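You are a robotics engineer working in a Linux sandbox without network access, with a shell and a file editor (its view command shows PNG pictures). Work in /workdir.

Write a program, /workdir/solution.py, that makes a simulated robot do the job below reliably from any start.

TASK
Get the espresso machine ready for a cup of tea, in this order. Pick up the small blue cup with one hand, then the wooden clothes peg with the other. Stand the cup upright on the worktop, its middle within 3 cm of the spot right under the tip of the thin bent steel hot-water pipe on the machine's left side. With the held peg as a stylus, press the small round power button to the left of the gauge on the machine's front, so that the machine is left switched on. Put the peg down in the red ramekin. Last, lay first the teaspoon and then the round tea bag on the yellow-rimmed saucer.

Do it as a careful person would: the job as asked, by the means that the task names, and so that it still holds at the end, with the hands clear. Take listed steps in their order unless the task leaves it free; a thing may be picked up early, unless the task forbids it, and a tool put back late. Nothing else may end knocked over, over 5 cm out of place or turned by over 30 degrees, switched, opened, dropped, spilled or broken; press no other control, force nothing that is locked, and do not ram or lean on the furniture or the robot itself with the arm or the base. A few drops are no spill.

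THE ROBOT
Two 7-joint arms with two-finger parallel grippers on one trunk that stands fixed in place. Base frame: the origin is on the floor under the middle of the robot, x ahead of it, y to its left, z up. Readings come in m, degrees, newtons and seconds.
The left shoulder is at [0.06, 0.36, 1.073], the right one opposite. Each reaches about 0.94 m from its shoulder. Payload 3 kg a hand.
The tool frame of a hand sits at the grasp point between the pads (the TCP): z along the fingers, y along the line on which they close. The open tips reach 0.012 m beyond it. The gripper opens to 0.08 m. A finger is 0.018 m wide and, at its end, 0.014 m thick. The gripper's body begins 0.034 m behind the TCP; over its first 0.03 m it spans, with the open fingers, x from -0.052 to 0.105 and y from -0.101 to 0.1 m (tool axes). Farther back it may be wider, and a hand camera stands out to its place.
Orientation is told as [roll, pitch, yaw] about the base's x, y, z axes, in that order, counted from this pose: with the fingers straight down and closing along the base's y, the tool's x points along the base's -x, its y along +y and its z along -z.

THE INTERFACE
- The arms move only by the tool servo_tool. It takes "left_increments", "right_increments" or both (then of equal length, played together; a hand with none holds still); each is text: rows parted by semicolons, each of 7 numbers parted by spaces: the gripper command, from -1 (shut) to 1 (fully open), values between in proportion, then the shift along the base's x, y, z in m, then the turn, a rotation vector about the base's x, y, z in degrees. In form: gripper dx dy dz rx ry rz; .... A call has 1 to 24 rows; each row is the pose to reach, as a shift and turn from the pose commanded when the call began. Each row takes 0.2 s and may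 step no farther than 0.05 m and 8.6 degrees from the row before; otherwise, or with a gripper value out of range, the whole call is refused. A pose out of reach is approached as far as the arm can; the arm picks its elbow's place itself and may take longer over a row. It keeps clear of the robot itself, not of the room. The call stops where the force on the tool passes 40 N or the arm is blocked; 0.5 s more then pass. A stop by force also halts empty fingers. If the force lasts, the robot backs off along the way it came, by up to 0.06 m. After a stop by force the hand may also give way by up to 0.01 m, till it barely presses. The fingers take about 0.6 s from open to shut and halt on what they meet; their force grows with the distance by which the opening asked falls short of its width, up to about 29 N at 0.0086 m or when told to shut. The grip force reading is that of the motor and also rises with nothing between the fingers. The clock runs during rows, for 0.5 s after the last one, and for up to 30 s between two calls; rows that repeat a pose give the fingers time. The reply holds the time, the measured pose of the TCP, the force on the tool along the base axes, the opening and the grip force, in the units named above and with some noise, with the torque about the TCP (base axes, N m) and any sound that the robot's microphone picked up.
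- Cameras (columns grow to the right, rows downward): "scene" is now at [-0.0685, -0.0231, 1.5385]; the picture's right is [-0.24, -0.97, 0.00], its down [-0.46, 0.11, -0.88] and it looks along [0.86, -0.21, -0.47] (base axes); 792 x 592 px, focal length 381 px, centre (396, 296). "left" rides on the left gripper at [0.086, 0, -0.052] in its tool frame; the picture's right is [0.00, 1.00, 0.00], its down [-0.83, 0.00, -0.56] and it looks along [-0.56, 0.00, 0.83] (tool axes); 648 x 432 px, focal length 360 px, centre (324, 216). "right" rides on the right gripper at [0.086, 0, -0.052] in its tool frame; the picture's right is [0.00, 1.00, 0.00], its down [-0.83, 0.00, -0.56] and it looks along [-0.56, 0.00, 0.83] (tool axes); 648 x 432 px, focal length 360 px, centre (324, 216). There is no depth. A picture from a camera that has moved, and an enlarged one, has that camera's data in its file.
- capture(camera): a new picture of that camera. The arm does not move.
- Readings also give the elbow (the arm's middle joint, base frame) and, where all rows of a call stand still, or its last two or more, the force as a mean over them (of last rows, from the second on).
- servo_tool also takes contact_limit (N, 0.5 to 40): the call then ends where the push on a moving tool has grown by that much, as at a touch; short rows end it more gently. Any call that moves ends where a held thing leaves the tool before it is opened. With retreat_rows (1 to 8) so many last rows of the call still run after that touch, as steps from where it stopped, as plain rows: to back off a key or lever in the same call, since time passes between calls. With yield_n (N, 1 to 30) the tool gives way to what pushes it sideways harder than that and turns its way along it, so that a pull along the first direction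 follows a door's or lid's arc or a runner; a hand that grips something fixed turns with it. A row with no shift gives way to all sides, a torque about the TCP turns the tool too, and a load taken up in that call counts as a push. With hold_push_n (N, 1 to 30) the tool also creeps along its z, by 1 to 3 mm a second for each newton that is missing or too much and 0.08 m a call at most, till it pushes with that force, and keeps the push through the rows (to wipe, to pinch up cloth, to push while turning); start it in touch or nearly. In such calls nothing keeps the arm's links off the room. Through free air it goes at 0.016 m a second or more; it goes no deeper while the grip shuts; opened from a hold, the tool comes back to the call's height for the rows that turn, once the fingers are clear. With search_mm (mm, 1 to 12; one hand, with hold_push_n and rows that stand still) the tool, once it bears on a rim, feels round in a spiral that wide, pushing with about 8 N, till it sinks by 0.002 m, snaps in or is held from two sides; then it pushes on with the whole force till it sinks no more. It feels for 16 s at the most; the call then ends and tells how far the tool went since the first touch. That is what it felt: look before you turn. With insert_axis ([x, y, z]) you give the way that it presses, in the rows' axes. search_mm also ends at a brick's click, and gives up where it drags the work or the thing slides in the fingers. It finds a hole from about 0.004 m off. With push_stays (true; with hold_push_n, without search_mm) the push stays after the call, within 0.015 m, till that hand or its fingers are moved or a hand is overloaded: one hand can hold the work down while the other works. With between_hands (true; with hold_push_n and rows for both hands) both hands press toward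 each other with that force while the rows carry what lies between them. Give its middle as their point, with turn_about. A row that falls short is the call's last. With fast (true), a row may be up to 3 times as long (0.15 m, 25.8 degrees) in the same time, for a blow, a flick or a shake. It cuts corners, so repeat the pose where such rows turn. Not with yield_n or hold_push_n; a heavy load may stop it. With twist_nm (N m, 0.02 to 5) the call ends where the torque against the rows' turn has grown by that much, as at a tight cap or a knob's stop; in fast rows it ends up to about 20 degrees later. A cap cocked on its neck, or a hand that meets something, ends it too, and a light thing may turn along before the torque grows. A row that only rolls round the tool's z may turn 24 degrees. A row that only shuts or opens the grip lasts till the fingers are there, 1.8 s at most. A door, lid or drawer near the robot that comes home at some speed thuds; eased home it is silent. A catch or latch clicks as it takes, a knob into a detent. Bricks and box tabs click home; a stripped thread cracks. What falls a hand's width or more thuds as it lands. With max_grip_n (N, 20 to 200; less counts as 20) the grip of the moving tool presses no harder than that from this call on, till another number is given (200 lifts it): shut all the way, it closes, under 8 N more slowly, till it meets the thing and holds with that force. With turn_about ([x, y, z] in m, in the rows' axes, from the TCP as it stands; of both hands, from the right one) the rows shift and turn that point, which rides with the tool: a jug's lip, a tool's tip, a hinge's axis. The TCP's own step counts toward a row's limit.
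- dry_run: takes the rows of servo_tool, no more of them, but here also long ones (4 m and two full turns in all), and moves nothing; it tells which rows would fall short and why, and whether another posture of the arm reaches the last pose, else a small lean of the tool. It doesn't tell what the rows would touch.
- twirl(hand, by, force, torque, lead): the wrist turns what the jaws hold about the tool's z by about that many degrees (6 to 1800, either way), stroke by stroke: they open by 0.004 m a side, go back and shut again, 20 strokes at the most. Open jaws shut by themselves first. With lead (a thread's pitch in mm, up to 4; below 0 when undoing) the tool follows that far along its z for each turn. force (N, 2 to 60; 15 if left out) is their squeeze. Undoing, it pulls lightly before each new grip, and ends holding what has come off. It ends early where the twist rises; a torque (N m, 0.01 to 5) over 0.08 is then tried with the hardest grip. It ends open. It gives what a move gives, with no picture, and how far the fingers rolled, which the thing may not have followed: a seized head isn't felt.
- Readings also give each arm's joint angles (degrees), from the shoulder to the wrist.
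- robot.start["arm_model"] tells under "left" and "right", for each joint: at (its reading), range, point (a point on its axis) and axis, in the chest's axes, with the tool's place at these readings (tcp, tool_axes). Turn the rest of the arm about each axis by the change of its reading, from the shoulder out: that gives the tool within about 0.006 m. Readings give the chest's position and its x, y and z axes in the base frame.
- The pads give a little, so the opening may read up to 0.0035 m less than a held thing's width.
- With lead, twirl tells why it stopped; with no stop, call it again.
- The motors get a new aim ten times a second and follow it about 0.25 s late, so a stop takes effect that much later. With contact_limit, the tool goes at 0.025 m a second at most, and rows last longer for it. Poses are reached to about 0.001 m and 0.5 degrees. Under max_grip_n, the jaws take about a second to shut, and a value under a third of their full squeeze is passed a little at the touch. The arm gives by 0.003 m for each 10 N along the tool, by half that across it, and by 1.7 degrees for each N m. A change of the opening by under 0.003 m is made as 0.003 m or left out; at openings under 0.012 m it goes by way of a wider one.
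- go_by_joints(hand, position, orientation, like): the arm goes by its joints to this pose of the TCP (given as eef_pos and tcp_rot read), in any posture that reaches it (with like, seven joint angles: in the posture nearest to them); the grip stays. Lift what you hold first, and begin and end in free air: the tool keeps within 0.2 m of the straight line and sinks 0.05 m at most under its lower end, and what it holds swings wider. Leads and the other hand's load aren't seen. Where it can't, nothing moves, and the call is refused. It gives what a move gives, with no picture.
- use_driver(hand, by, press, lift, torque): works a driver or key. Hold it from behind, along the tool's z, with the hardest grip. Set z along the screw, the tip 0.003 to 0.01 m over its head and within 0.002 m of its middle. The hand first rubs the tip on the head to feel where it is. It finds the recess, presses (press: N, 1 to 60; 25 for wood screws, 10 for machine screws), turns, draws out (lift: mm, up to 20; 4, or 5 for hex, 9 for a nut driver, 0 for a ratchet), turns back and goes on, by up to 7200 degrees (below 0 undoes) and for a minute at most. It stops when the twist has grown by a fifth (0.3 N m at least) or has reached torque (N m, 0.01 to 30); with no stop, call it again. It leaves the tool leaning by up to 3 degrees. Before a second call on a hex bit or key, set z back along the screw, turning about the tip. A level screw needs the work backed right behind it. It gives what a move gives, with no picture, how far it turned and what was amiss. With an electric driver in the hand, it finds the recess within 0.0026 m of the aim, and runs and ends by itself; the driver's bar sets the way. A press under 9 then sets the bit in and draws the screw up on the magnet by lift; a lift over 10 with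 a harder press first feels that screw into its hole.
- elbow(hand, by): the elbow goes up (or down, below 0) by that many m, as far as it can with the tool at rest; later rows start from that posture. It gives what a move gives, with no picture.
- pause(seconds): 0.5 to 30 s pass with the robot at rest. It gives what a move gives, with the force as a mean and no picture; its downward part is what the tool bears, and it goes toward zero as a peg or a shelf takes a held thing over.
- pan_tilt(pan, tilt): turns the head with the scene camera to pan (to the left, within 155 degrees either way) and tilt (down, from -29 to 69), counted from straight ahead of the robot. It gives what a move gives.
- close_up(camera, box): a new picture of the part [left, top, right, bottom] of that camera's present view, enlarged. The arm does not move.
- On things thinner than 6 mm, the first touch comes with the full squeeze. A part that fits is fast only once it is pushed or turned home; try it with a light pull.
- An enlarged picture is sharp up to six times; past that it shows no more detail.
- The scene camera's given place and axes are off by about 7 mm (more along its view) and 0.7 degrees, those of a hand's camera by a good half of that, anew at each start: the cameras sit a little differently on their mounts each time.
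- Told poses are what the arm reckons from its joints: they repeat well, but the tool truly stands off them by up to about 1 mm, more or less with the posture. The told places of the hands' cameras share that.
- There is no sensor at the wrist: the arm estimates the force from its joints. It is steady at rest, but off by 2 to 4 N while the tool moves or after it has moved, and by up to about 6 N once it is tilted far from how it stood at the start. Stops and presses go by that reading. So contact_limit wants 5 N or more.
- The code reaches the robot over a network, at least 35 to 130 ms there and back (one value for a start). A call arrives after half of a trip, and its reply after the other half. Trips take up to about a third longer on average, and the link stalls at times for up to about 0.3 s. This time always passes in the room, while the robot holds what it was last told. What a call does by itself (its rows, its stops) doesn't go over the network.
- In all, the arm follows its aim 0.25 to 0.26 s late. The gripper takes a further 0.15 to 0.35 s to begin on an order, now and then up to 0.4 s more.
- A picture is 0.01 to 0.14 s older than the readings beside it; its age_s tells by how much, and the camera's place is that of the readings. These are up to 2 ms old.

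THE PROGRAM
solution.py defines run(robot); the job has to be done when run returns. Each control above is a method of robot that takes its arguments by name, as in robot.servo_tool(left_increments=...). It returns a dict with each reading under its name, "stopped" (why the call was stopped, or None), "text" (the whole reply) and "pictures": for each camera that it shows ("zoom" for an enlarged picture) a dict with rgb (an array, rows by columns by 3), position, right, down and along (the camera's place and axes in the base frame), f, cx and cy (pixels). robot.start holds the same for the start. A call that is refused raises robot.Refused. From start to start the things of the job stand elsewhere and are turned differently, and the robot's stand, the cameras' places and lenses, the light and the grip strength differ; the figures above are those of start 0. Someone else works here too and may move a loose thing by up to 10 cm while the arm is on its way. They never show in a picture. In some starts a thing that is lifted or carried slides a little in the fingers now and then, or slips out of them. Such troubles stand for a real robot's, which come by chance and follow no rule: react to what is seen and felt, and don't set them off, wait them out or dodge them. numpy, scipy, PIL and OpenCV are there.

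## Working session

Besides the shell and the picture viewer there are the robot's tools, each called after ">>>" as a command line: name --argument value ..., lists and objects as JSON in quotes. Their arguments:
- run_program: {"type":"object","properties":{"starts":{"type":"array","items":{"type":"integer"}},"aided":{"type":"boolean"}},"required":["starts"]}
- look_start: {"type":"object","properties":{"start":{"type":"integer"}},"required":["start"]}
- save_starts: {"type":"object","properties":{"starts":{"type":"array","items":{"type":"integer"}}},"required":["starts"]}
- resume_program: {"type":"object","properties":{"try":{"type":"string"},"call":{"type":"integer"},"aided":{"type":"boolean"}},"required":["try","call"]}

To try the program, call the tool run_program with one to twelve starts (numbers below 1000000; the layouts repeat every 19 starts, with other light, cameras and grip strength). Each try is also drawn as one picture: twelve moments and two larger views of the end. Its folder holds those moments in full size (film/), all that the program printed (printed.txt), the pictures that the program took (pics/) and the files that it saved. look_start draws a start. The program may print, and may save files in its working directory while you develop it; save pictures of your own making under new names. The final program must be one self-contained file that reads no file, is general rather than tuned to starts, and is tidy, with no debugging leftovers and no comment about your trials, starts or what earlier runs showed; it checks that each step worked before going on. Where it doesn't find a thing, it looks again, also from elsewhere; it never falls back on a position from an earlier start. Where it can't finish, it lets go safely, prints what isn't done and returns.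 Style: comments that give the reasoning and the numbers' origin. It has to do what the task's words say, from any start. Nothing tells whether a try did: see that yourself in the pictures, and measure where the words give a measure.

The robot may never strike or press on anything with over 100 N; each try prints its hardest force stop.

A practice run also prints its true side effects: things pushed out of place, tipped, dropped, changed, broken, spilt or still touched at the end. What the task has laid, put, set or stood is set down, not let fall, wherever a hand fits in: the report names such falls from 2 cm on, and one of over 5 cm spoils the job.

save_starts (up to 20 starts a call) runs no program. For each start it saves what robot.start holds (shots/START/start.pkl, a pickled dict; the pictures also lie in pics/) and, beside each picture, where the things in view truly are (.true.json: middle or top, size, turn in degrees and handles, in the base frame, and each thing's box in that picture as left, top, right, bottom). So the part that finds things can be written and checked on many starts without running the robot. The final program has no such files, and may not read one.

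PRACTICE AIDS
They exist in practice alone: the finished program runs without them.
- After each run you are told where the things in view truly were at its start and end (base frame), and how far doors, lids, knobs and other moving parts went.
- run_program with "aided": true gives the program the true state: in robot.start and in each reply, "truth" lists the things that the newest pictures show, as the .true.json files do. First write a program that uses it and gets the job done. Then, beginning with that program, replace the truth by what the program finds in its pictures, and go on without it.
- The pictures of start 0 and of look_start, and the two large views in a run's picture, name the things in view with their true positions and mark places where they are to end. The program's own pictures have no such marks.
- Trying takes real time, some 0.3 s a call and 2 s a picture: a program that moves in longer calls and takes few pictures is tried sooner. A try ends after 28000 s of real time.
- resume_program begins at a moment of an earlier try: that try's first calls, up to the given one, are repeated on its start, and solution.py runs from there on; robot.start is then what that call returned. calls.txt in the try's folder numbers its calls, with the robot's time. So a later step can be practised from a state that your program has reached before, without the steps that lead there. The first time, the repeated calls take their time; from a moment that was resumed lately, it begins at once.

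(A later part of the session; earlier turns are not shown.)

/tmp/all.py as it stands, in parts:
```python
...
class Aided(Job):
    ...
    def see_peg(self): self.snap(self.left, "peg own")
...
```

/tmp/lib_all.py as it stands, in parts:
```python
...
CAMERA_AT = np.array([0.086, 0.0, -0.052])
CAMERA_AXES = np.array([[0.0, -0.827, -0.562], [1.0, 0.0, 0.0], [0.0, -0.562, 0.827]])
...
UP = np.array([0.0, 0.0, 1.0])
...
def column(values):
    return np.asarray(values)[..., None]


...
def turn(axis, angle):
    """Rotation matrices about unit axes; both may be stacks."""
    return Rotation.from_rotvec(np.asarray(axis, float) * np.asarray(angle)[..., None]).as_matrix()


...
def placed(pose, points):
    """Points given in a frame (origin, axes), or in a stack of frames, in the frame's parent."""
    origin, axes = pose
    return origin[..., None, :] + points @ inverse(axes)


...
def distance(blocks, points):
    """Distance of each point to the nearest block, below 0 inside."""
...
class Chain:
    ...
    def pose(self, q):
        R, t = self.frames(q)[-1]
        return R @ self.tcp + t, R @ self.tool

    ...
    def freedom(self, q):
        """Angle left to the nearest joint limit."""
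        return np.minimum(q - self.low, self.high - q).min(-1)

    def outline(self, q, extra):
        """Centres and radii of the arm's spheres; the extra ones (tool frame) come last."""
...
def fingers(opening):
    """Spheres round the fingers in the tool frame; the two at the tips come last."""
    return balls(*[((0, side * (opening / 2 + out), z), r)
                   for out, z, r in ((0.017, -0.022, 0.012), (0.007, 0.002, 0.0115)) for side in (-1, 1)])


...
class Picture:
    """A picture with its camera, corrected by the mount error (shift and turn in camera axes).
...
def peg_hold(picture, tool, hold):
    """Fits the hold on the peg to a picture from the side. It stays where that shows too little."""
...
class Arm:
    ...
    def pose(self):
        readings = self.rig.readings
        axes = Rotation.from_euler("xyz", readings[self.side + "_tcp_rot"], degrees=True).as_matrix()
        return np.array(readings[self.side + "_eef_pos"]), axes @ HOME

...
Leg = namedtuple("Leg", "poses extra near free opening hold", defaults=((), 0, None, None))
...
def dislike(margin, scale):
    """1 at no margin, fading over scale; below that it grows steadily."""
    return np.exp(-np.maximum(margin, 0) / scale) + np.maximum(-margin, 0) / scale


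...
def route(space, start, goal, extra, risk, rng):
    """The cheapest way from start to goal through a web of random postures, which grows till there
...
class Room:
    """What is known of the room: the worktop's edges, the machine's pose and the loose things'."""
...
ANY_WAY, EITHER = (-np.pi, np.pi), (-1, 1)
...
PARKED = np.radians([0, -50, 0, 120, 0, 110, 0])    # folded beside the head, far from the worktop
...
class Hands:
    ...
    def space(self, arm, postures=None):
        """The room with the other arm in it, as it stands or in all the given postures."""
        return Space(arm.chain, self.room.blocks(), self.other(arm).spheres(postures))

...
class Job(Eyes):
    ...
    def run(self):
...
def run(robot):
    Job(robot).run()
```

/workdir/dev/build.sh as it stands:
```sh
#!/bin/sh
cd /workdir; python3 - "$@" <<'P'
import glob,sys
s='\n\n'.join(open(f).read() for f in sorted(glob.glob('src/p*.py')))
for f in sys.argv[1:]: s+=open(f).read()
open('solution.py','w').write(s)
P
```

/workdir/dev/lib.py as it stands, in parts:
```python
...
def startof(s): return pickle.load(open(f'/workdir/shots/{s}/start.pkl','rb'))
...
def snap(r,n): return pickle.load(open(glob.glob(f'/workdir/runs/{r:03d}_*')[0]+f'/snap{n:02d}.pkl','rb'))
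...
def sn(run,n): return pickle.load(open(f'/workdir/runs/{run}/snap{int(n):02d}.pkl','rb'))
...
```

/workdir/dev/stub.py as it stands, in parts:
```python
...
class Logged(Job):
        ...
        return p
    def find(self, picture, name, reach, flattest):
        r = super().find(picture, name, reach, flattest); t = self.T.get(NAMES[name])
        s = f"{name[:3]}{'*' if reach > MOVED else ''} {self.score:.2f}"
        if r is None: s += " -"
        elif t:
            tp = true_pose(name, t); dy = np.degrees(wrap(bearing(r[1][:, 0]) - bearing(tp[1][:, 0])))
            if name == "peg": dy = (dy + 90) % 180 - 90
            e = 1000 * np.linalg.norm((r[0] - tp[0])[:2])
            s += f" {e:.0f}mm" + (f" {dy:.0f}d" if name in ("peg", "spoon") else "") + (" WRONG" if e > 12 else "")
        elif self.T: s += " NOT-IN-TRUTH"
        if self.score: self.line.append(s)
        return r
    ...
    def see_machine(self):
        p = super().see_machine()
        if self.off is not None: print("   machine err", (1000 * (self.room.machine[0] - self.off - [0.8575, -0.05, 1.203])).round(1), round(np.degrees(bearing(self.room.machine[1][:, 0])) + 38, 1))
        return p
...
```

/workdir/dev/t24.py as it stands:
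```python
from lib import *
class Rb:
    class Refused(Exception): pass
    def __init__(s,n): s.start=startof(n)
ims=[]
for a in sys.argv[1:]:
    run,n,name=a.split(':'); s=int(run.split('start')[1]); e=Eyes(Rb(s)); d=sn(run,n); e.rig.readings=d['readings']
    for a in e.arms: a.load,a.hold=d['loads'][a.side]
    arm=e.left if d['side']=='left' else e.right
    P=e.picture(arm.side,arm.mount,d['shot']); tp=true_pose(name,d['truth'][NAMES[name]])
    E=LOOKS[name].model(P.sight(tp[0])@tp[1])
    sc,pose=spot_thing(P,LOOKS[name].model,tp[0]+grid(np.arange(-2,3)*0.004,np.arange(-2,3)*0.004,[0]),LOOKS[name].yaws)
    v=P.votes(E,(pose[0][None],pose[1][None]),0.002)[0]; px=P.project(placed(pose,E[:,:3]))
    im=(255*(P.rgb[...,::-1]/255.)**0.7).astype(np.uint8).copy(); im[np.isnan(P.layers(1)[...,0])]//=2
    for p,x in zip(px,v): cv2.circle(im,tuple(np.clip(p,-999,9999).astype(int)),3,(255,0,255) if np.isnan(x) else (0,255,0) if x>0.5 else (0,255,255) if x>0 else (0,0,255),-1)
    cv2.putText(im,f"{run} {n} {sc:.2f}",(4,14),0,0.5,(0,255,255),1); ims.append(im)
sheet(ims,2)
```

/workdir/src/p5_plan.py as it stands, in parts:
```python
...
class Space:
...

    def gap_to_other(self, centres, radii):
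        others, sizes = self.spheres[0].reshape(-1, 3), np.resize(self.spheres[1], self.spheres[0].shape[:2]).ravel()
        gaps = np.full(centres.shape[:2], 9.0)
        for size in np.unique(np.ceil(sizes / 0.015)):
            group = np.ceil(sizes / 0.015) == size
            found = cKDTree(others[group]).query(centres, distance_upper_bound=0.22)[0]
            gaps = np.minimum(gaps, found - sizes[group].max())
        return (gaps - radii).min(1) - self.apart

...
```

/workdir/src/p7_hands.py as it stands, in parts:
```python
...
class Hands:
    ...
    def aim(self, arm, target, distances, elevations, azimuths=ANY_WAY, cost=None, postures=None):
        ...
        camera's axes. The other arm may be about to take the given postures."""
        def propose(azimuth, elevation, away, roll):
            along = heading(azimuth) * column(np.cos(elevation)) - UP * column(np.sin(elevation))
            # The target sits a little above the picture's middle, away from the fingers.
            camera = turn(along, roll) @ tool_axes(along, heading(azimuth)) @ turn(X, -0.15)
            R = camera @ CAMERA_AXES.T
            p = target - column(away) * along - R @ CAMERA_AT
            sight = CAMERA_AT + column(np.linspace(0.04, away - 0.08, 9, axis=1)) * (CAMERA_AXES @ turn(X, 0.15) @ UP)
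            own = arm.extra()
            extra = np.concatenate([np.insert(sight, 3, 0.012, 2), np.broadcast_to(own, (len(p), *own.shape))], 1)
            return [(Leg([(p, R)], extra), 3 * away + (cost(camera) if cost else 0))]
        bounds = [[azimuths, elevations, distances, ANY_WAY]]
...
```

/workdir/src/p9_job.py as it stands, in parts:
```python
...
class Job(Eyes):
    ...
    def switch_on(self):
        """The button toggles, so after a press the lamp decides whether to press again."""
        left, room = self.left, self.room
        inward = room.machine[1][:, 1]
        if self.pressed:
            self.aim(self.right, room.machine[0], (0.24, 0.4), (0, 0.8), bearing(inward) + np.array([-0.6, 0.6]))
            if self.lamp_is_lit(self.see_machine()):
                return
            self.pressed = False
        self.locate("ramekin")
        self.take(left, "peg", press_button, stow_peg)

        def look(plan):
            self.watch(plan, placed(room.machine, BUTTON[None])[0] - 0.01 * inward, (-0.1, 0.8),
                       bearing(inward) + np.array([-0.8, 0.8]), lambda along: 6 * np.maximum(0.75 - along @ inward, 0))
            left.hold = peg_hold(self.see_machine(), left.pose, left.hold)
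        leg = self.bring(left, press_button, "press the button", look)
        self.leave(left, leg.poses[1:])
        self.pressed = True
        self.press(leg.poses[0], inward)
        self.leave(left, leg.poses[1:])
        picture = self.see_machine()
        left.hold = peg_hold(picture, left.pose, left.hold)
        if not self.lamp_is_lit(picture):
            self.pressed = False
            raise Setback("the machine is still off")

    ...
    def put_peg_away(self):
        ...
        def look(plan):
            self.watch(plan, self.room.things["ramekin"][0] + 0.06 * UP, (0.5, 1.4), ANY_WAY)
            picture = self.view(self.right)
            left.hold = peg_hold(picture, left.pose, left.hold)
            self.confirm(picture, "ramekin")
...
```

View /workdir/dev/m1.png

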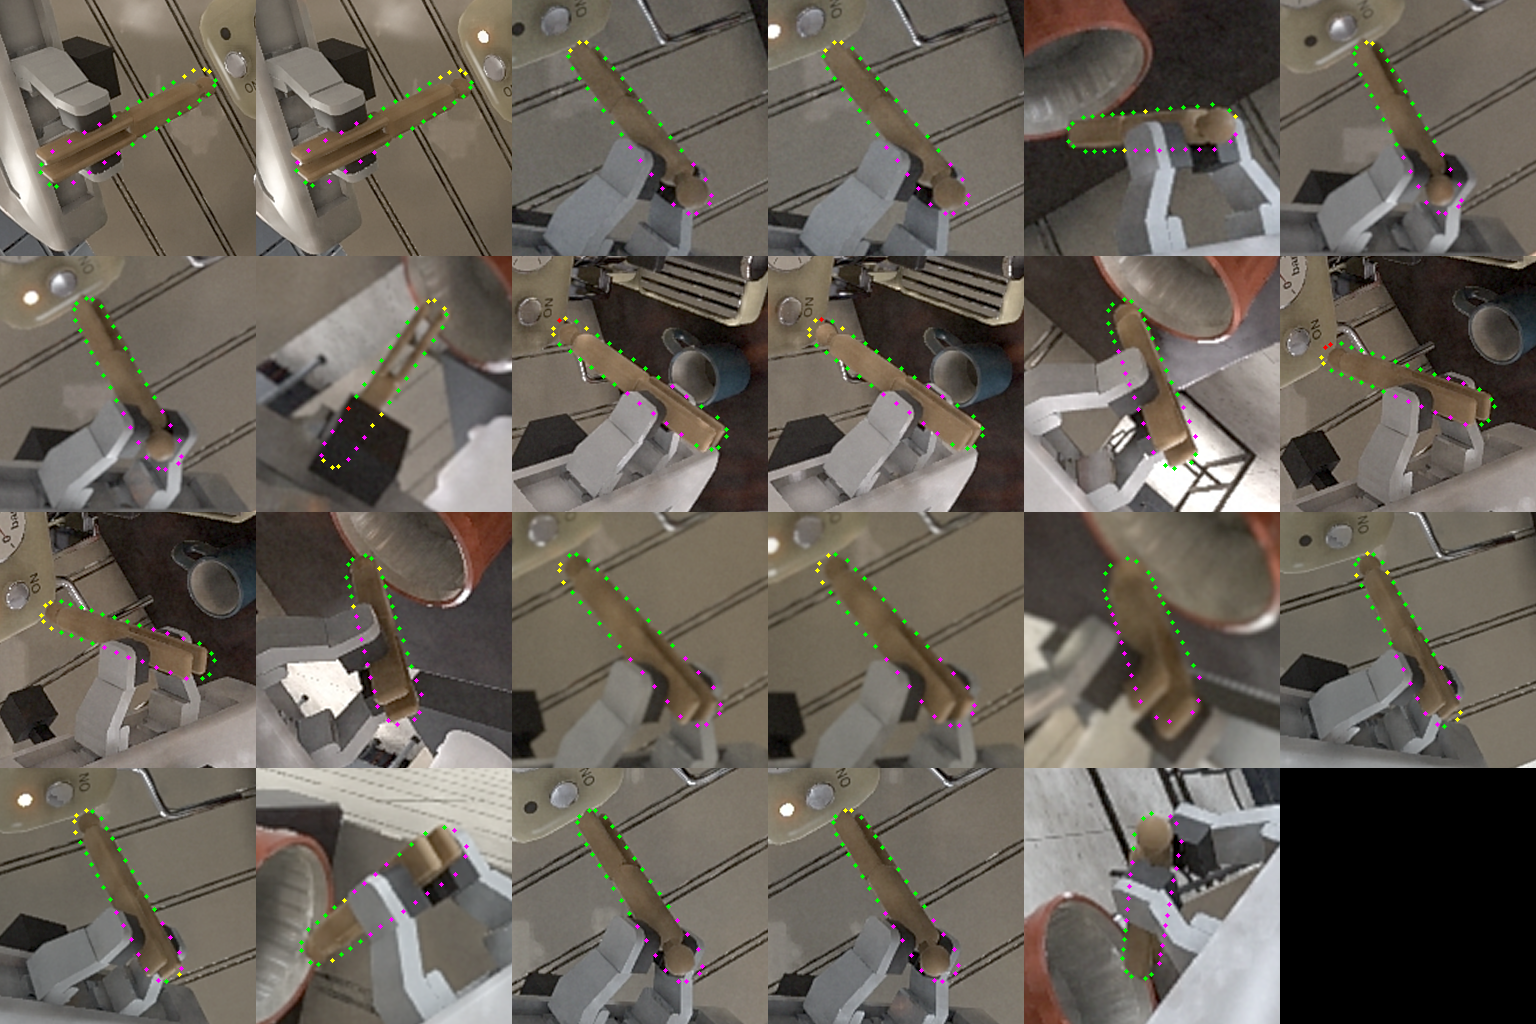

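```bash
cd /workdir/dev; sed -i 's/    E=LOOKS\[name\].model(P.sight(tp\[0\])@tp\[1\])//; s/^    v=P.votes/    E=LOOKS[name].model(P.sight(pose[0])@pose[1]); print(run,n,round(sc,2),(1000*(pose[0]-tp[0])).round(1))\n    v=P.votes/' t24.py; python3 t24.py 007_start0:19:ramekin 008_start2:19:ramekin 008_start4:21:ramekin 008_start16:19:ramekin 008_start17:19:ramekin 008_start22:21:ramekin 008_start28:19:ramekin
```

```text
007_start0 19 0.61 [-3.1 -0.4  0. ]Traceback (most recent call last):
  File "/workdir/dev/t24.py", line 13, in <module>
    E=LOOKS[name].model(P.sight(pose[0])@pose[1]); print(run,n,round(sc,2),(1000*(pose[0]-tp[0])).round(1))
                                ~~~~^^^
TypeError: 'NoneType' object is not subscriptable
```

View /workdir/dev/m1.png

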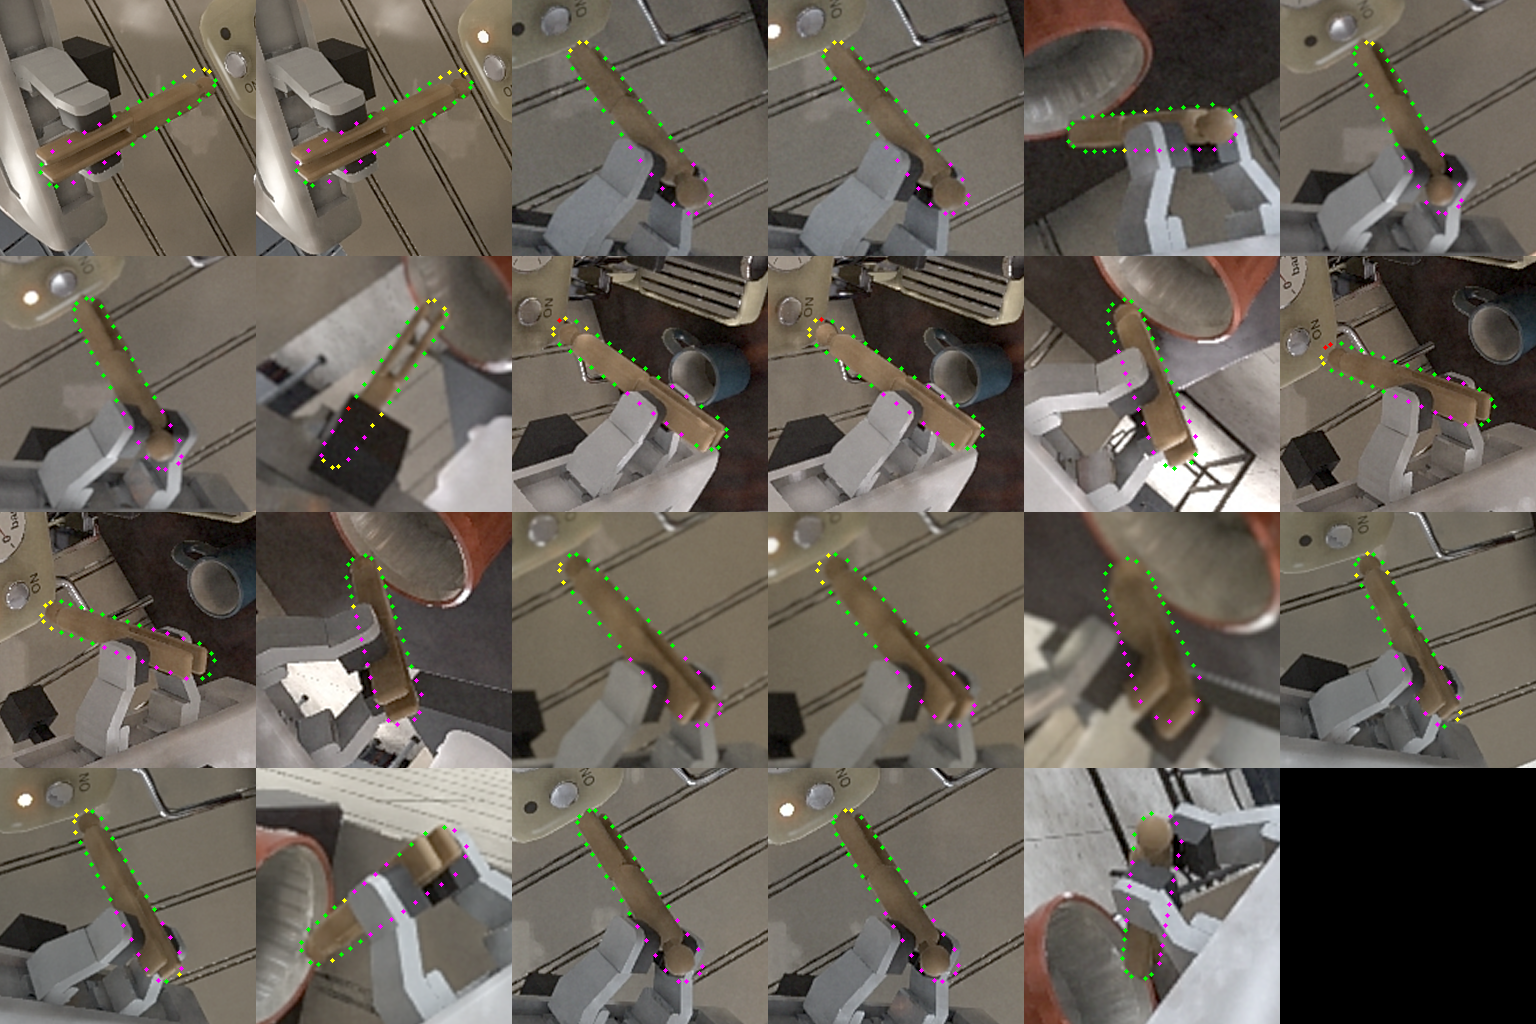

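```bash
cd /workdir; cat > dev/ed.py <<'E'
def sub(f,a,b):
    f='/workdir/src/'+[x for x in __import__('os').listdir('/workdir/src') if x.startswith(f)][0]
    s=open(f).read(); assert s.count(a)==1,(f,a,s.count(a)); open(f,'w').write(s.replace(a,b))
E
cd dev; python3 - <<'E'
from ed import sub
sub('p7','''        def propose(azimuth, elevation, away, roll):''','''        now = self.space(arm)

        def propose(azimuth, elevation, away, roll):''')
sub('p7','''            sight = CAMERA_AT + column(np.linspace(0.04, away - 0.08, 9, axis=1)) * (CAMERA_AXES @ turn(X, 0.15) @ UP)
            own = arm.extra()
            extra = np.concatenate([np.insert(sight, 3, 0.012, 2), np.broadcast_to(own, (len(p), *own.shape))], 1)
            return [(Leg([(p, R)], extra), 3 * away + (cost(camera) if cost else 0))]''','''            sight = target - column(np.linspace(0.07, away, 9, axis=1)) * along[:, None]
            hindrance = 3 * dislike(now.gap_of_points(sight), 0.015)
            return [(Leg([(p, R)], arm.extra()), 3 * away + hindrance + (cost(camera) if cost else 0))]''')
sub('p5','''    def gap_to_other(self''','''    def gap_of_points(self, points):
        blocks = [b for each in self.blocks.values() for b in each]
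        return np.minimum(distance(blocks, points).min(1), self.gap_to_other(points, -self.apart))

    def gap_to_other(self''')
sub('p8','''    def find(self''','''    def see_peg(self, picture):
        """Measures how the peg lies in the left hand. Of that arm, only the fingers hide it."""
        left, own = self.left, fingers(self.left.opening)
        picture = Picture(picture.shot, self.right.mount, np.c_[placed(left.pose, own[:, :3]), own[:, 3]])
        left.hold = peg_hold(picture, left.pose, left.hold)

    def find(self''')
sub('p9','left.hold = peg_hold(self.see_machine(), left.pose, left.hold)','self.see_peg(self.see_machine())')
sub('p9','''        left.hold = peg_hold(picture, left.pose, left.hold)
        if not''','''        self.see_peg(picture)
        if not''')
sub('p9','''            left.hold = peg_hold(picture, left.pose, left.hold)
''','''            self.see_peg(picture)
''')
sub('p9','0.06 * UP, (0.5, 1.4), ANY_WAY)','0.06 * UP, (0.4, 1.2), ANY_WAY)')
E
cd ..; dev/build.sh dev/stub.py; python3 -c "import solution"
```

```text
(no output)
```

>>> run_program --starts '[1,3,5]' --aided true

```text
start 1: the program ran to its end; ended at 197 s after 89 calls; force stops 0; side effects: none; picture: runs/010_start1/film.png
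truly, at the start (base frame, m): espresso cup middle [0.699, -0.11, 0.949], turned 0.0 degrees; dolly peg middle [0.6, 0.149, 0.926], turned 0.0 degrees; hot water spout spot top [0.777, 0.066, 0.92], turned 0.0 degrees; espresso power button middle [0.824, -0.02, 1.203], slid to -0.0 (shut 0.0, open 0.003); ramekin middle [0.57, 0.02, 0.943], turned 0.0 degrees; teaspoon middle [0.72, -0.24, 0.927], turned 0.0 degrees; saucer middle [0.59, -0.23, 0.929], turned 0.0 degrees; tea bag middle [0.56, -0.12, 0.925]
truly, at the end (base frame, m): espresso cup middle [0.787, 0.071, 0.949], turned 7.0 degrees; dolly peg middle [0.668, -0.048, 0.926], turned -84.0 degrees; hot water spout spot top [0.777, 0.066, 0.92], turned 0.0 degrees; ramekin middle [0.57, 0.02, 0.943], turned 0.0 degrees; teaspoon middle [0.72, -0.24, 0.927], turned 0.0 degrees; saucer middle [0.59, -0.23, 0.929], turned 0.0 degrees; tea bag middle [0.56, -0.12, 0.925]; fridge door middle [0.511, 0.574, 1.486], turned to 0.0 degrees (shut 0.0, open 100.0)
truly, parts that move: espresso power button slides from 0 (shut) to 3 (open) mm: -0 at the start, -0 to 3 on the way, -0 at the end; fridge door turns from 0 (shut) to 100 (open) degrees: 0 at the start, 0 to 0 on the way, 0 at the end; brew button slides from 0 (shut) to 3 (open) mm: -0 at the start, -0 to -0 on the way, -0 at the end; hot water dial turns from 0 (shut) to 90 (open) degrees: 0 at the start, 0 to 0 on the way, 0 at the end; group head clamp slides from 0 (shut) to 9 (open) mm: 0 at the start, 0 to 0 on the way, 0 at the end; kettle lid turns from 0 (shut) to 82 (open) degrees: -0 at the start, -0 to -0 on the way, -0 at the end; kettle switch turns from 0 (shut) to 14 (open) degrees: 0 at the start, 0 to 0 on the way, 0 at the end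; cutlery top drawer slides from 0 (shut) to 420 (open) mm: 0 at the start, 0 to 0 on the way, 0 at the end
.014 -0.795] gap 0.0358 q [33. 31. -2. 72. 12. 34. 74.] 0.4s
 snap 8 call 50 t 111.7 right ['see_machine', 'see_machine']
   panel 0.92
   machine err [-0.9  0.5  0. ] -0.3
   peg hold 0.47 [0.     0.0008 0.0781]
   press -0.004 0.3 None
   press -0.002 -0.2 None
   press 0.0 2.4 None
   heard 55 click
   press 0.002 5.2 click
 snap 9 call 57 t 118.7 right ['see_machine', 'see_machine']
   panel 0.93
   machine err [-1.   0.5  0. ] -0.1
   peg hold 0.51 [-0.0009 -0.0002  0.0281]
   lamp 1.0
DONE switch the machine on 118.7
  plan left put the peg down [0.971 0.6   0.313] gap 0.0080 q [ 39.  31. -12.  88.  31.  88.  68.] 0.5s
Setback: the right arm finds no free way.
  plan left put the peg down [0.896 0.6   0.303] gap 0.0080 q [38. 31. -9. 87. 28. 88. 66.] 0.5s
Setback: the right arm finds no free way.
  plan left put the peg down [0.764 0.6   0.28 ] gap 0.0080 q [ 40.  31. -11.  87.  26.  90.  60.] 0.6s
Setback: the right arm finds no free way.
  plan left put the peg down [0.749 0.6   0.293] gap 0.0080 q [38. 32. -9. 86. 25. 91. 60.] 0.5s
Setback: the right arm finds no free way.
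  plan left put the peg down [0.782 0.387 0.034] gap 0.0398 q [42. 51. -9. 62.  3. 64. 37.] 0.6s
  plan left take the peg [ 0.708  0.032  0.181 -0.001 -0.003  0.708 -0.345  0.6   -0.157] gap 0.0332 q [ 28.  47.  13.  70. -19.  56.  47.] 1.2s
 snap 10 call 77 t 170.5 left ['approach', 'take']
   glance ('peg',) cup 0.83 2mm | spo 0.93 3mm -3d | peg 0.91 3mm -1d | tea* 0.21 - 0.2s
  took peg 0.0131
  plan left put the peg down [0.357 0.6   0.566] gap 0.0080 q [ 26.  40.  17.  72.  -8. 107.  51.] 0.5s
   stopped 83 stopped (left hand): the held thing left the tool; the commanded pose is now the measured one
Setback: the peg slipped out of the fingers.
 snap 11 call 85 t 183.4 right ['rests', 'deliver']
   TRUE moved peg [ 0.731 -0.092  0.926] [0.668, -0.048, 0.926] 0
   glance ('ramekin',) sau 1.00 2mm | spo 0.81 5mm 0d | tea 0.44 - | tea* 0.44 - 0.2s
Setback: the right arm finds no free way.
 snap 12 call 86 t 183.4 right ['rests', 'deliver']
   glance ('ramekin',) sau 1.00 2mm | spo 0.81 5mm 0d | tea 0.44 - | tea* 0.44 - 0.2s
Setback: the right arm finds no free way.
 snap 13 call 87 t 183.4 right ['rests', 'deliver']
   glance ('ramekin',) sau 1.00 2mm | spo 0.81 5mm 0d | tea 0.44 - | tea* 0.44 - 0.2s
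Setback: the right arm finds no free way.
Not done: put the peg in the ramekin; lay the teaspoon on the saucer; lay the tea bag on the saucer; stand the cup under the pipe.
cpu 41

start 3: the program ran to its end; ended at 189 s after 108 calls; force stops 0; side effects: none; picture: runs/010_start3/film.png
truly, at the start (base frame, m): espresso cup middle [0.739, 0.068, 0.949], turned 0.0 degrees; dolly peg middle [0.748, 0.182, 0.926], turned 32.0 degrees; hot water spout spot top [0.827, 0.116, 0.92], turned 0.0 degrees; espresso power button middle [0.874, 0.03, 1.203], slid to -0.0 (shut 0.0, open 0.003); ramekin middle [0.581, 0.162, 0.943], turned 104.0 degrees; teaspoon middle [0.826, -0.178, 0.927], turned -126.0 degrees; saucer middle [0.64, -0.18, 0.929], turned 0.0 degrees; tea bag middle [0.61, -0.07, 0.925]; fridge door middle [0.561, 0.624, 1.486], turned to 0.0 degrees (shut 0.0, open 100.0)
truly, at the end (base frame, m): espresso cup middle [0.831, 0.11, 0.949], turned -3.0 degrees; dolly peg middle [0.569, 0.161, 0.957], turned -81.0 degrees; hot water spout spot top [0.827, 0.116, 0.92], turned 0.0 degrees; espresso power button middle [0.874, 0.03, 1.203], slid to -0.0 (shut 0.0, open 0.003); ramekin middle [0.581, 0.162, 0.943], turned 104.0 degrees; teaspoon middle [0.614, -0.182, 0.94], turned 43.0 degrees; saucer middle [0.64, -0.18, 0.929], turned 0.0 degrees; tea bag middle [0.66, -0.202, 0.933]; fridge door middle [0.561, 0.624, 1.486], turned to 0.0 degrees (shut 0.0, open 100.0)
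truly, parts that move: espresso power button slides from 0 (shut) to 3 (open) mm: -0 at the start, -0 to 2.7 on the way, -0 at the end; fridge door turns from 0 (shut) to 100 (open) degrees: 0 at the start, 0 to 0 on the way, 0 at the end; brew button slides from 0 (shut) to 3 (open) mm: -0 at the start, -0 to -0 on the way, -0 at the end; hot water dial turns from 0 (shut) to 90 (open) degrees: 0 at the start, 0 to 0 on the way, 0 at the end; group head clamp slides from 0 (shut) to 9 (open) mm: 0 at the start, 0 to 0 on the way, 0 at the end; kettle lid turns from 0 (shut) to 82 (open) degrees: -0 at the start, -0 to -0 on the way, -0 at the end; cutlery top drawer slides from 0 (shut) to 420 (open) mm: 0 at the start, 0 to 0 on the way, 0 at the end; kettle switch turns from 0 (shut) to 14 (open) degrees: 0 at the start, 0 to 0 on the way, 0 at the end
own [0.216 0.6   0.244] gap 0.0080 q [ 40.  31. -25.  90.  17. 105.  20.] 0.6s
 snap 12 call 60 t 107.3 right ['look', 'approach']
   peg hold 0.57 [-0.0002  0.      0.0331]
   glance ('ramekin',) ram 0.70 3mm | cup* 0.24 - | tea* 0.55 - 0.2s
 snap 13 call 67 t 118.8 right ['rests', 'deliver']
   glance ('ramekin',) ram 0.64 4mm | cup* 0.28 - | tea* 0.54 - 0.2s
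   resting peg 0.75 0.002
DONE put the peg in the ramekin 118.8
  plan right take the spoon [ 0.008 -0.247 -0.002  0.04   0.618  0.002  2.639 -0.701] gap 0.0259 q [ 45.  62. -58.  69.  65.  70. 105.] 1.3s
 snap 14 call 71 t 125.5 right ['approach', 'take']
   glance ('spoon',) sau 0.50 - | sau* 0.50 - | spo 0.99 0mm 2d | tea* 0.28 - 0.2s
  took spoon 0.0049
  plan right put the spoon down [0.818 0.234] gap 0.0434 q [ 72.  40. -62. 102.  28.  72. -46.] 0.6s
 snap 15 call 79 t 139.7 right ['look', 'approach']
   glance ('saucer',) sau 0.96 0mm | tea 1.00 0mm 0.1s
 snap 16 call 84 t 147.4 right ['rests', 'deliver']
   glance ('saucer',) sau 1.00 1mm | tea 0.99 1mm 0.1s
   resting spoon 0.72 0.034
DONE lay the teaspoon on the saucer 147.4
  plan right take the tea bag [ 2.262 -0.049  3.088 -0.883  0.03 ] gap 0.0265 q [  77.   34.  -54.  110.   31.   53. -121.] 1.3s
 snap 17 call 87 t 153.5 right ['approach', 'take']
   glance ('tea bag',) sau 0.53 - | sau* 0.53 - | tea 1.00 1mm 0.1s
  took tea bag 0.0038
  plan right put the tea bag down [-0.199 -0.911  0.03 ] gap 0.0133 q [  63.   30.  -52.  111.   27.   52. -129.] 0.6s
 snap 18 call 94 t 168.1 right ['look', 'approach']
   glance ('saucer',) sau 0.98 1mm 0.1s
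 snap 19 call 99 t 176.1 right ['rests', 'deliver']
   glance ('saucer',) sau 0.97 1mm 0.1s
   resting tea bag 0.96 0.029
DONE lay the tea bag on the saucer 176.1
 snap 20 call 100 t 176.1 right ['rests', 'deliver']
   glance ('saucer',) sau 0.97 2mm 0.1s
   resting spoon 0.59 0.031
DONE lay the teaspoon on the saucer 176.1
 snap 21 call 101 t 176.1 right ['rests', 'deliver']
   glance ('ramekin',) sau 0.97 1mm 0.1s
 snap 22 call 103 t 180.2 right ['rests', 'deliver']
   glance ('ramekin',) ram 0.88 1mm | cup* 0.16 - 0.1s
   resting peg 0.78 0.003
DONE put the peg in the ramekin 180.2
 snap 23 call 104 t 180.2 right ['cup_stands', 'place_cup']
   glance ('cup',) ram 0.88 1mm | cup* 0.15 - 0.1s
 snap 24 call 106 t 183.1 right ['locate', 'cup_stands']
   glance ('cup',) sau 0.28 - | sau* 0.28 - | ram 0.29 - | ram* 0.31 - | cup* 0.92 3mm 0.2s
DONE stand the cup under the pipe 183.1
All done.
cpu 27

start 5: the program ran to its end; ended at 191 s after 108 calls; force stops 0; side effects: none; picture: runs/010_start5/film.png
truly, at the start (base frame, m): espresso cup middle [0.868, -0.159, 0.949], turned 0.0 degrees; dolly peg middle [0.778, 0.085, 0.926], turned -3.0 degrees; hot water spout spot top [0.877, 0.066, 0.92], turned 0.0 degrees; ramekin middle [0.678, -0.015, 0.943], turned 164.0 degrees; teaspoon middle [0.864, -0.224, 0.927], turned 175.0 degrees; saucer middle [0.69, -0.23, 0.929], turned 0.0 degrees; tea bag middle [0.66, -0.12, 0.925]
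truly, at the end (base frame, m): espresso cup middle [0.88, 0.072, 0.949], turned 39.0 degrees; dolly peg middle [0.681, -0.029, 0.958], turned 10.0 degrees; hot water spout spot top [0.877, 0.066, 0.92], turned 0.0 degrees; ramekin middle [0.678, -0.015, 0.943], turned 163.0 degrees; teaspoon middle [0.663, -0.231, 0.94], turned 40.0 degrees; saucer middle [0.69, -0.23, 0.929], turned 0.0 degrees; tea bag middle [0.706, -0.25, 0.933]; fridge door middle [0.611, 0.574, 1.486], turned to 0.0 degrees (shut 0.0, open 100.0)
truly, parts that move: fridge door turns from 0 (shut) to 100 (open) degrees: 0 at the start, 0 to 0 on the way, 0 at the end; hot water dial turns from 0 (shut) to 90 (open) degrees: 0 at the start, 0 to 0 on the way, 0 at the end; group head clamp slides from 0 (shut) to 9 (open) mm: 0 at the start, 0 to 0 on the way, 0 at the end; kettle lid turns from 0 (shut) to 82 (open) degrees: -0 at the start, -0 to -0 on the way, -0 at the end; espresso power button slides from 0 (shut) to 3 (open) mm: -0 at the start, -0 to 2.8 on the way, -0 at the end; brew button slides from 0 (shut) to 3 (open) mm: -0 at the start, -0 to -0 on the way, -0 at the end; kettle switch turns from 0 (shut) to 14 (open) degrees: 0 at the start, 0 to 0 on the way, 0 at the end; cutlery top drawer slides from 0 (shut) to 420 (open) mm: 0 at the start, 0 to 0 on the way, 0 at the end
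7.  74.  37.  68. -78.] 0.5s
Setback: the right arm finds no free way.
  plan left put the peg down [1.796 0.6   0.308] gap 0.0080 q [ 30.  41.  -4.  75.  37.  66. -72.] 0.5s
 snap 10 call 60 t 113.6 right ['look', 'approach']
   peg hold 0.7 [-0.0009  0.0004  0.0169]
   glance ('ramekin',) ram 0.88 2mm | cup* 0.25 - | tea 0.98 1mm 0.1s
 snap 11 call 67 t 125.3 right ['rests', 'deliver']
   glance ('ramekin',) ram 0.84 2mm | cup* 0.26 - | tea 0.98 1mm 0.1s
   resting peg 0.77 0.001
DONE put the peg in the ramekin 125.3
  plan right take the spoon [ 0.012 -0.358  0.056 -0.115  0.247  0.002  0.769  0.754] gap 0.0150 q [ -11.   53.   35.   71.  -49.   52. -133.] 1.3s
 snap 12 call 71 t 132.7 right ['approach', 'take']
   glance ('spoon',) sau* 0.20 - | spo 1.00 1mm 1d | tea* 0.31 - 0.2s
  took spoon 0.0048
  plan right put the spoon down [0.767 0.872] gap 0.0427 q [-13.  41.  39.  83. -29.  86. -14.] 0.6s
 snap 13 call 80 t 146.9 right ['look', 'approach']
   glance ('saucer',) sau 1.00 1mm | ram 0.24 - | ram* 0.25 - | tea 1.00 0mm 0.1s
 snap 14 call 85 t 154.6 right ['rests', 'deliver']
   glance ('saucer',) sau 1.00 1mm | ram 0.24 - | ram* 0.25 - | tea 1.00 0mm 0.1s
   resting spoon 0.68 0.033
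DONE lay the teaspoon on the saucer 154.6
  plan right take the tea bag [ 2.059 -0.048 -3.107 -0.961  0.03 ] gap 0.0221 q [-23.  39.  53. 102. -39.  59. -72.] 1.5s
 snap 15 call 88 t 160.5 right ['approach', 'take']
   glance ('tea bag',) sau 0.55 - | sau* 0.55 - | ram 0.85 1mm | tea 1.00 0mm 0.2s
  took tea bag 0.0026
  plan right put the tea bag down [-3.142 -0.874  0.03 ] gap 0.0113 q [-25.  33.  40.  99. -21.  58.  72.] 0.6s
 snap 16 call 97 t 176.2 right ['look', 'approach']
   glance ('saucer',) sau 1.00 1mm 0.1s
 snap 17 call 102 t 184.2 right ['rests', 'deliver']
   glance ('saucer',) sau 1.00 1mm 0.1s
   resting tea bag 0.82 0.026
DONE lay the tea bag on the saucer 184.2
 snap 18 call 103 t 184.2 right ['rests', 'deliver']
   glance ('saucer',) sau 1.00 1mm 0.1s
   resting spoon 0.62 0.029
DONE lay the teaspoon on the saucer 184.2
 snap 19 call 104 t 184.2 right ['rests', 'deliver']
   glance ('ramekin',) sau 1.00 1mm 0.1s
 snap 20 call 106 t 187.8 right ['rests', 'deliver']
   glance ('ramekin',) ram 0.76 0mm | cup 0.96 1mm 0.1s
   resting peg 0.64 0.002
DONE put the peg in the ramekin 187.8
 snap 21 call 107 t 187.8 right ['cup_stands', 'place_cup']
   glance ('cup',) ram 0.76 0mm | cup 0.97 1mm 0.1s
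DONE stand the cup under the pipe 187.8
All done.
cpu 27
```

```bash
cd /workdir/dev; cat >> lib.py <<'E'
class Rb:
    class Refused(Exception): pass
    def __init__(s,n): s.start=startof(n)
def revive(run,n,cls=None):
    """A Job in the state of a snap."""
    s=int(run.split('start')[1]); d=sn(run,n); e=(cls or Job)(Rb(s if s<39 else s%19)); e.rig.readings=d['readings']
    for a in e.arms: a.load,a.hold=d['loads'][a.side]
    e.room=Room(0,0,0); e.room.__dict__.update(d['room']); getattr(e,d['side']).mount=d['mount']
    return e,d,Picture(d['shot'],d['mount'],d['hidden'])
def why(space,q,extra):
    c,r=space.chain.outline(np.atleast_2d(q),extra); out={}
    for n,b in space.blocks.items():
        for k,x in enumerate(b):
            g=distance([x],c)[0]-r; out[f'{n}{k}']=(round(float(g.min()),4),int(g.argmin()))
    if space.spheres is not None: out['other']=(round(float(space.gap_to_other(c,r)[0]),4),0)
    return sorted(out.items(),key=lambda x:x[1])[:4]
E
cat > t27.py <<'E'
from lib import *
e,d,P=revive('010_start1',12)
for a in e.arms: print(np.degrees(a.q),a.pose[0],why(e.space(a),a.q,a.extra()),np.degrees(a.chain.freedom(a.q)))
print(np.degrees(e.right.chain.low),np.degrees(e.right.chain.high))
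for k in range(3):
    t=time.time(); w=route(e.space(e.right),e.right.q,np.r_[PARKED[:6],0],e.right.extra(),lambda q:np.zeros(len(q)),e.rng); print(w and np.degrees(w).round(),time.time()-t)
E
python3 t27.py; grep -n "Setback" -B3 ../runs/010_start[35]/printed.txt
```

```text
[ 29.5  41.1  12.1  69.5 -15.7  80.7  48.2] [ 0.6372 -0.0511  0.9875] [('ramekin0', (0.0343, 53)), ('worktop0', (0.0487, 52)), ('saucer0', (0.0637, 25)), ('tea bag0', (0.073, 52))] 42.5
[ -1.3 -49.8   0.6 119.8   0.5 110.1  58.7] [ 0.2925 -0.3595  1.3413] [('fittings5', (0.0833, 4)), ('fittings1', (0.4231, 14)), ('saucer0', (0.4399, 53)), ('worktop0', (0.4412, 53))] 36.19999999999999
[-120.  -88. -164.   27. -164.  -33. -209.] [120.  88. 164. 156. 164. 160. 119.]
[[  0. -50.   0. 120.   0. 110.   0.]] 0.004296779632568359
[[  0. -50.   0. 120.   0. 110.   0.]] 0.004898548126220703
[[  0. -50.   0. 120.   0. 110.   0.]] 0.004109382629394531
../runs/010_start3/printed.txt-44- snap 10 call 51 t 90.4 right ['look', 'approach']
../runs/010_start3/printed.txt-45-   peg hold 0.67 [ 0.0011  0.0006 -0.0094]
../runs/010_start3/printed.txt-46-   glance ('ramekin',) ram 0.49 - | ram* 0.49 - | tea 0.87 3mm 0.2s
../runs/010_start3/printed.txt:47:Setback: the ramekin is not where it was.
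--
../runs/010_start5/printed.txt-40-   lamp 1.0
../runs/010_start5/printed.txt-41-DONE switch the machine on 96.4
../runs/010_start5/printed.txt-42-  plan left put the peg down [1.66  0.6   0.256] gap 0.0080 q [ 33.  41.  -7.  74.  37.  68. -78.] 0.5s
../runs/010_start5/printed.txt:43:Setback: the right arm finds no free way.
```

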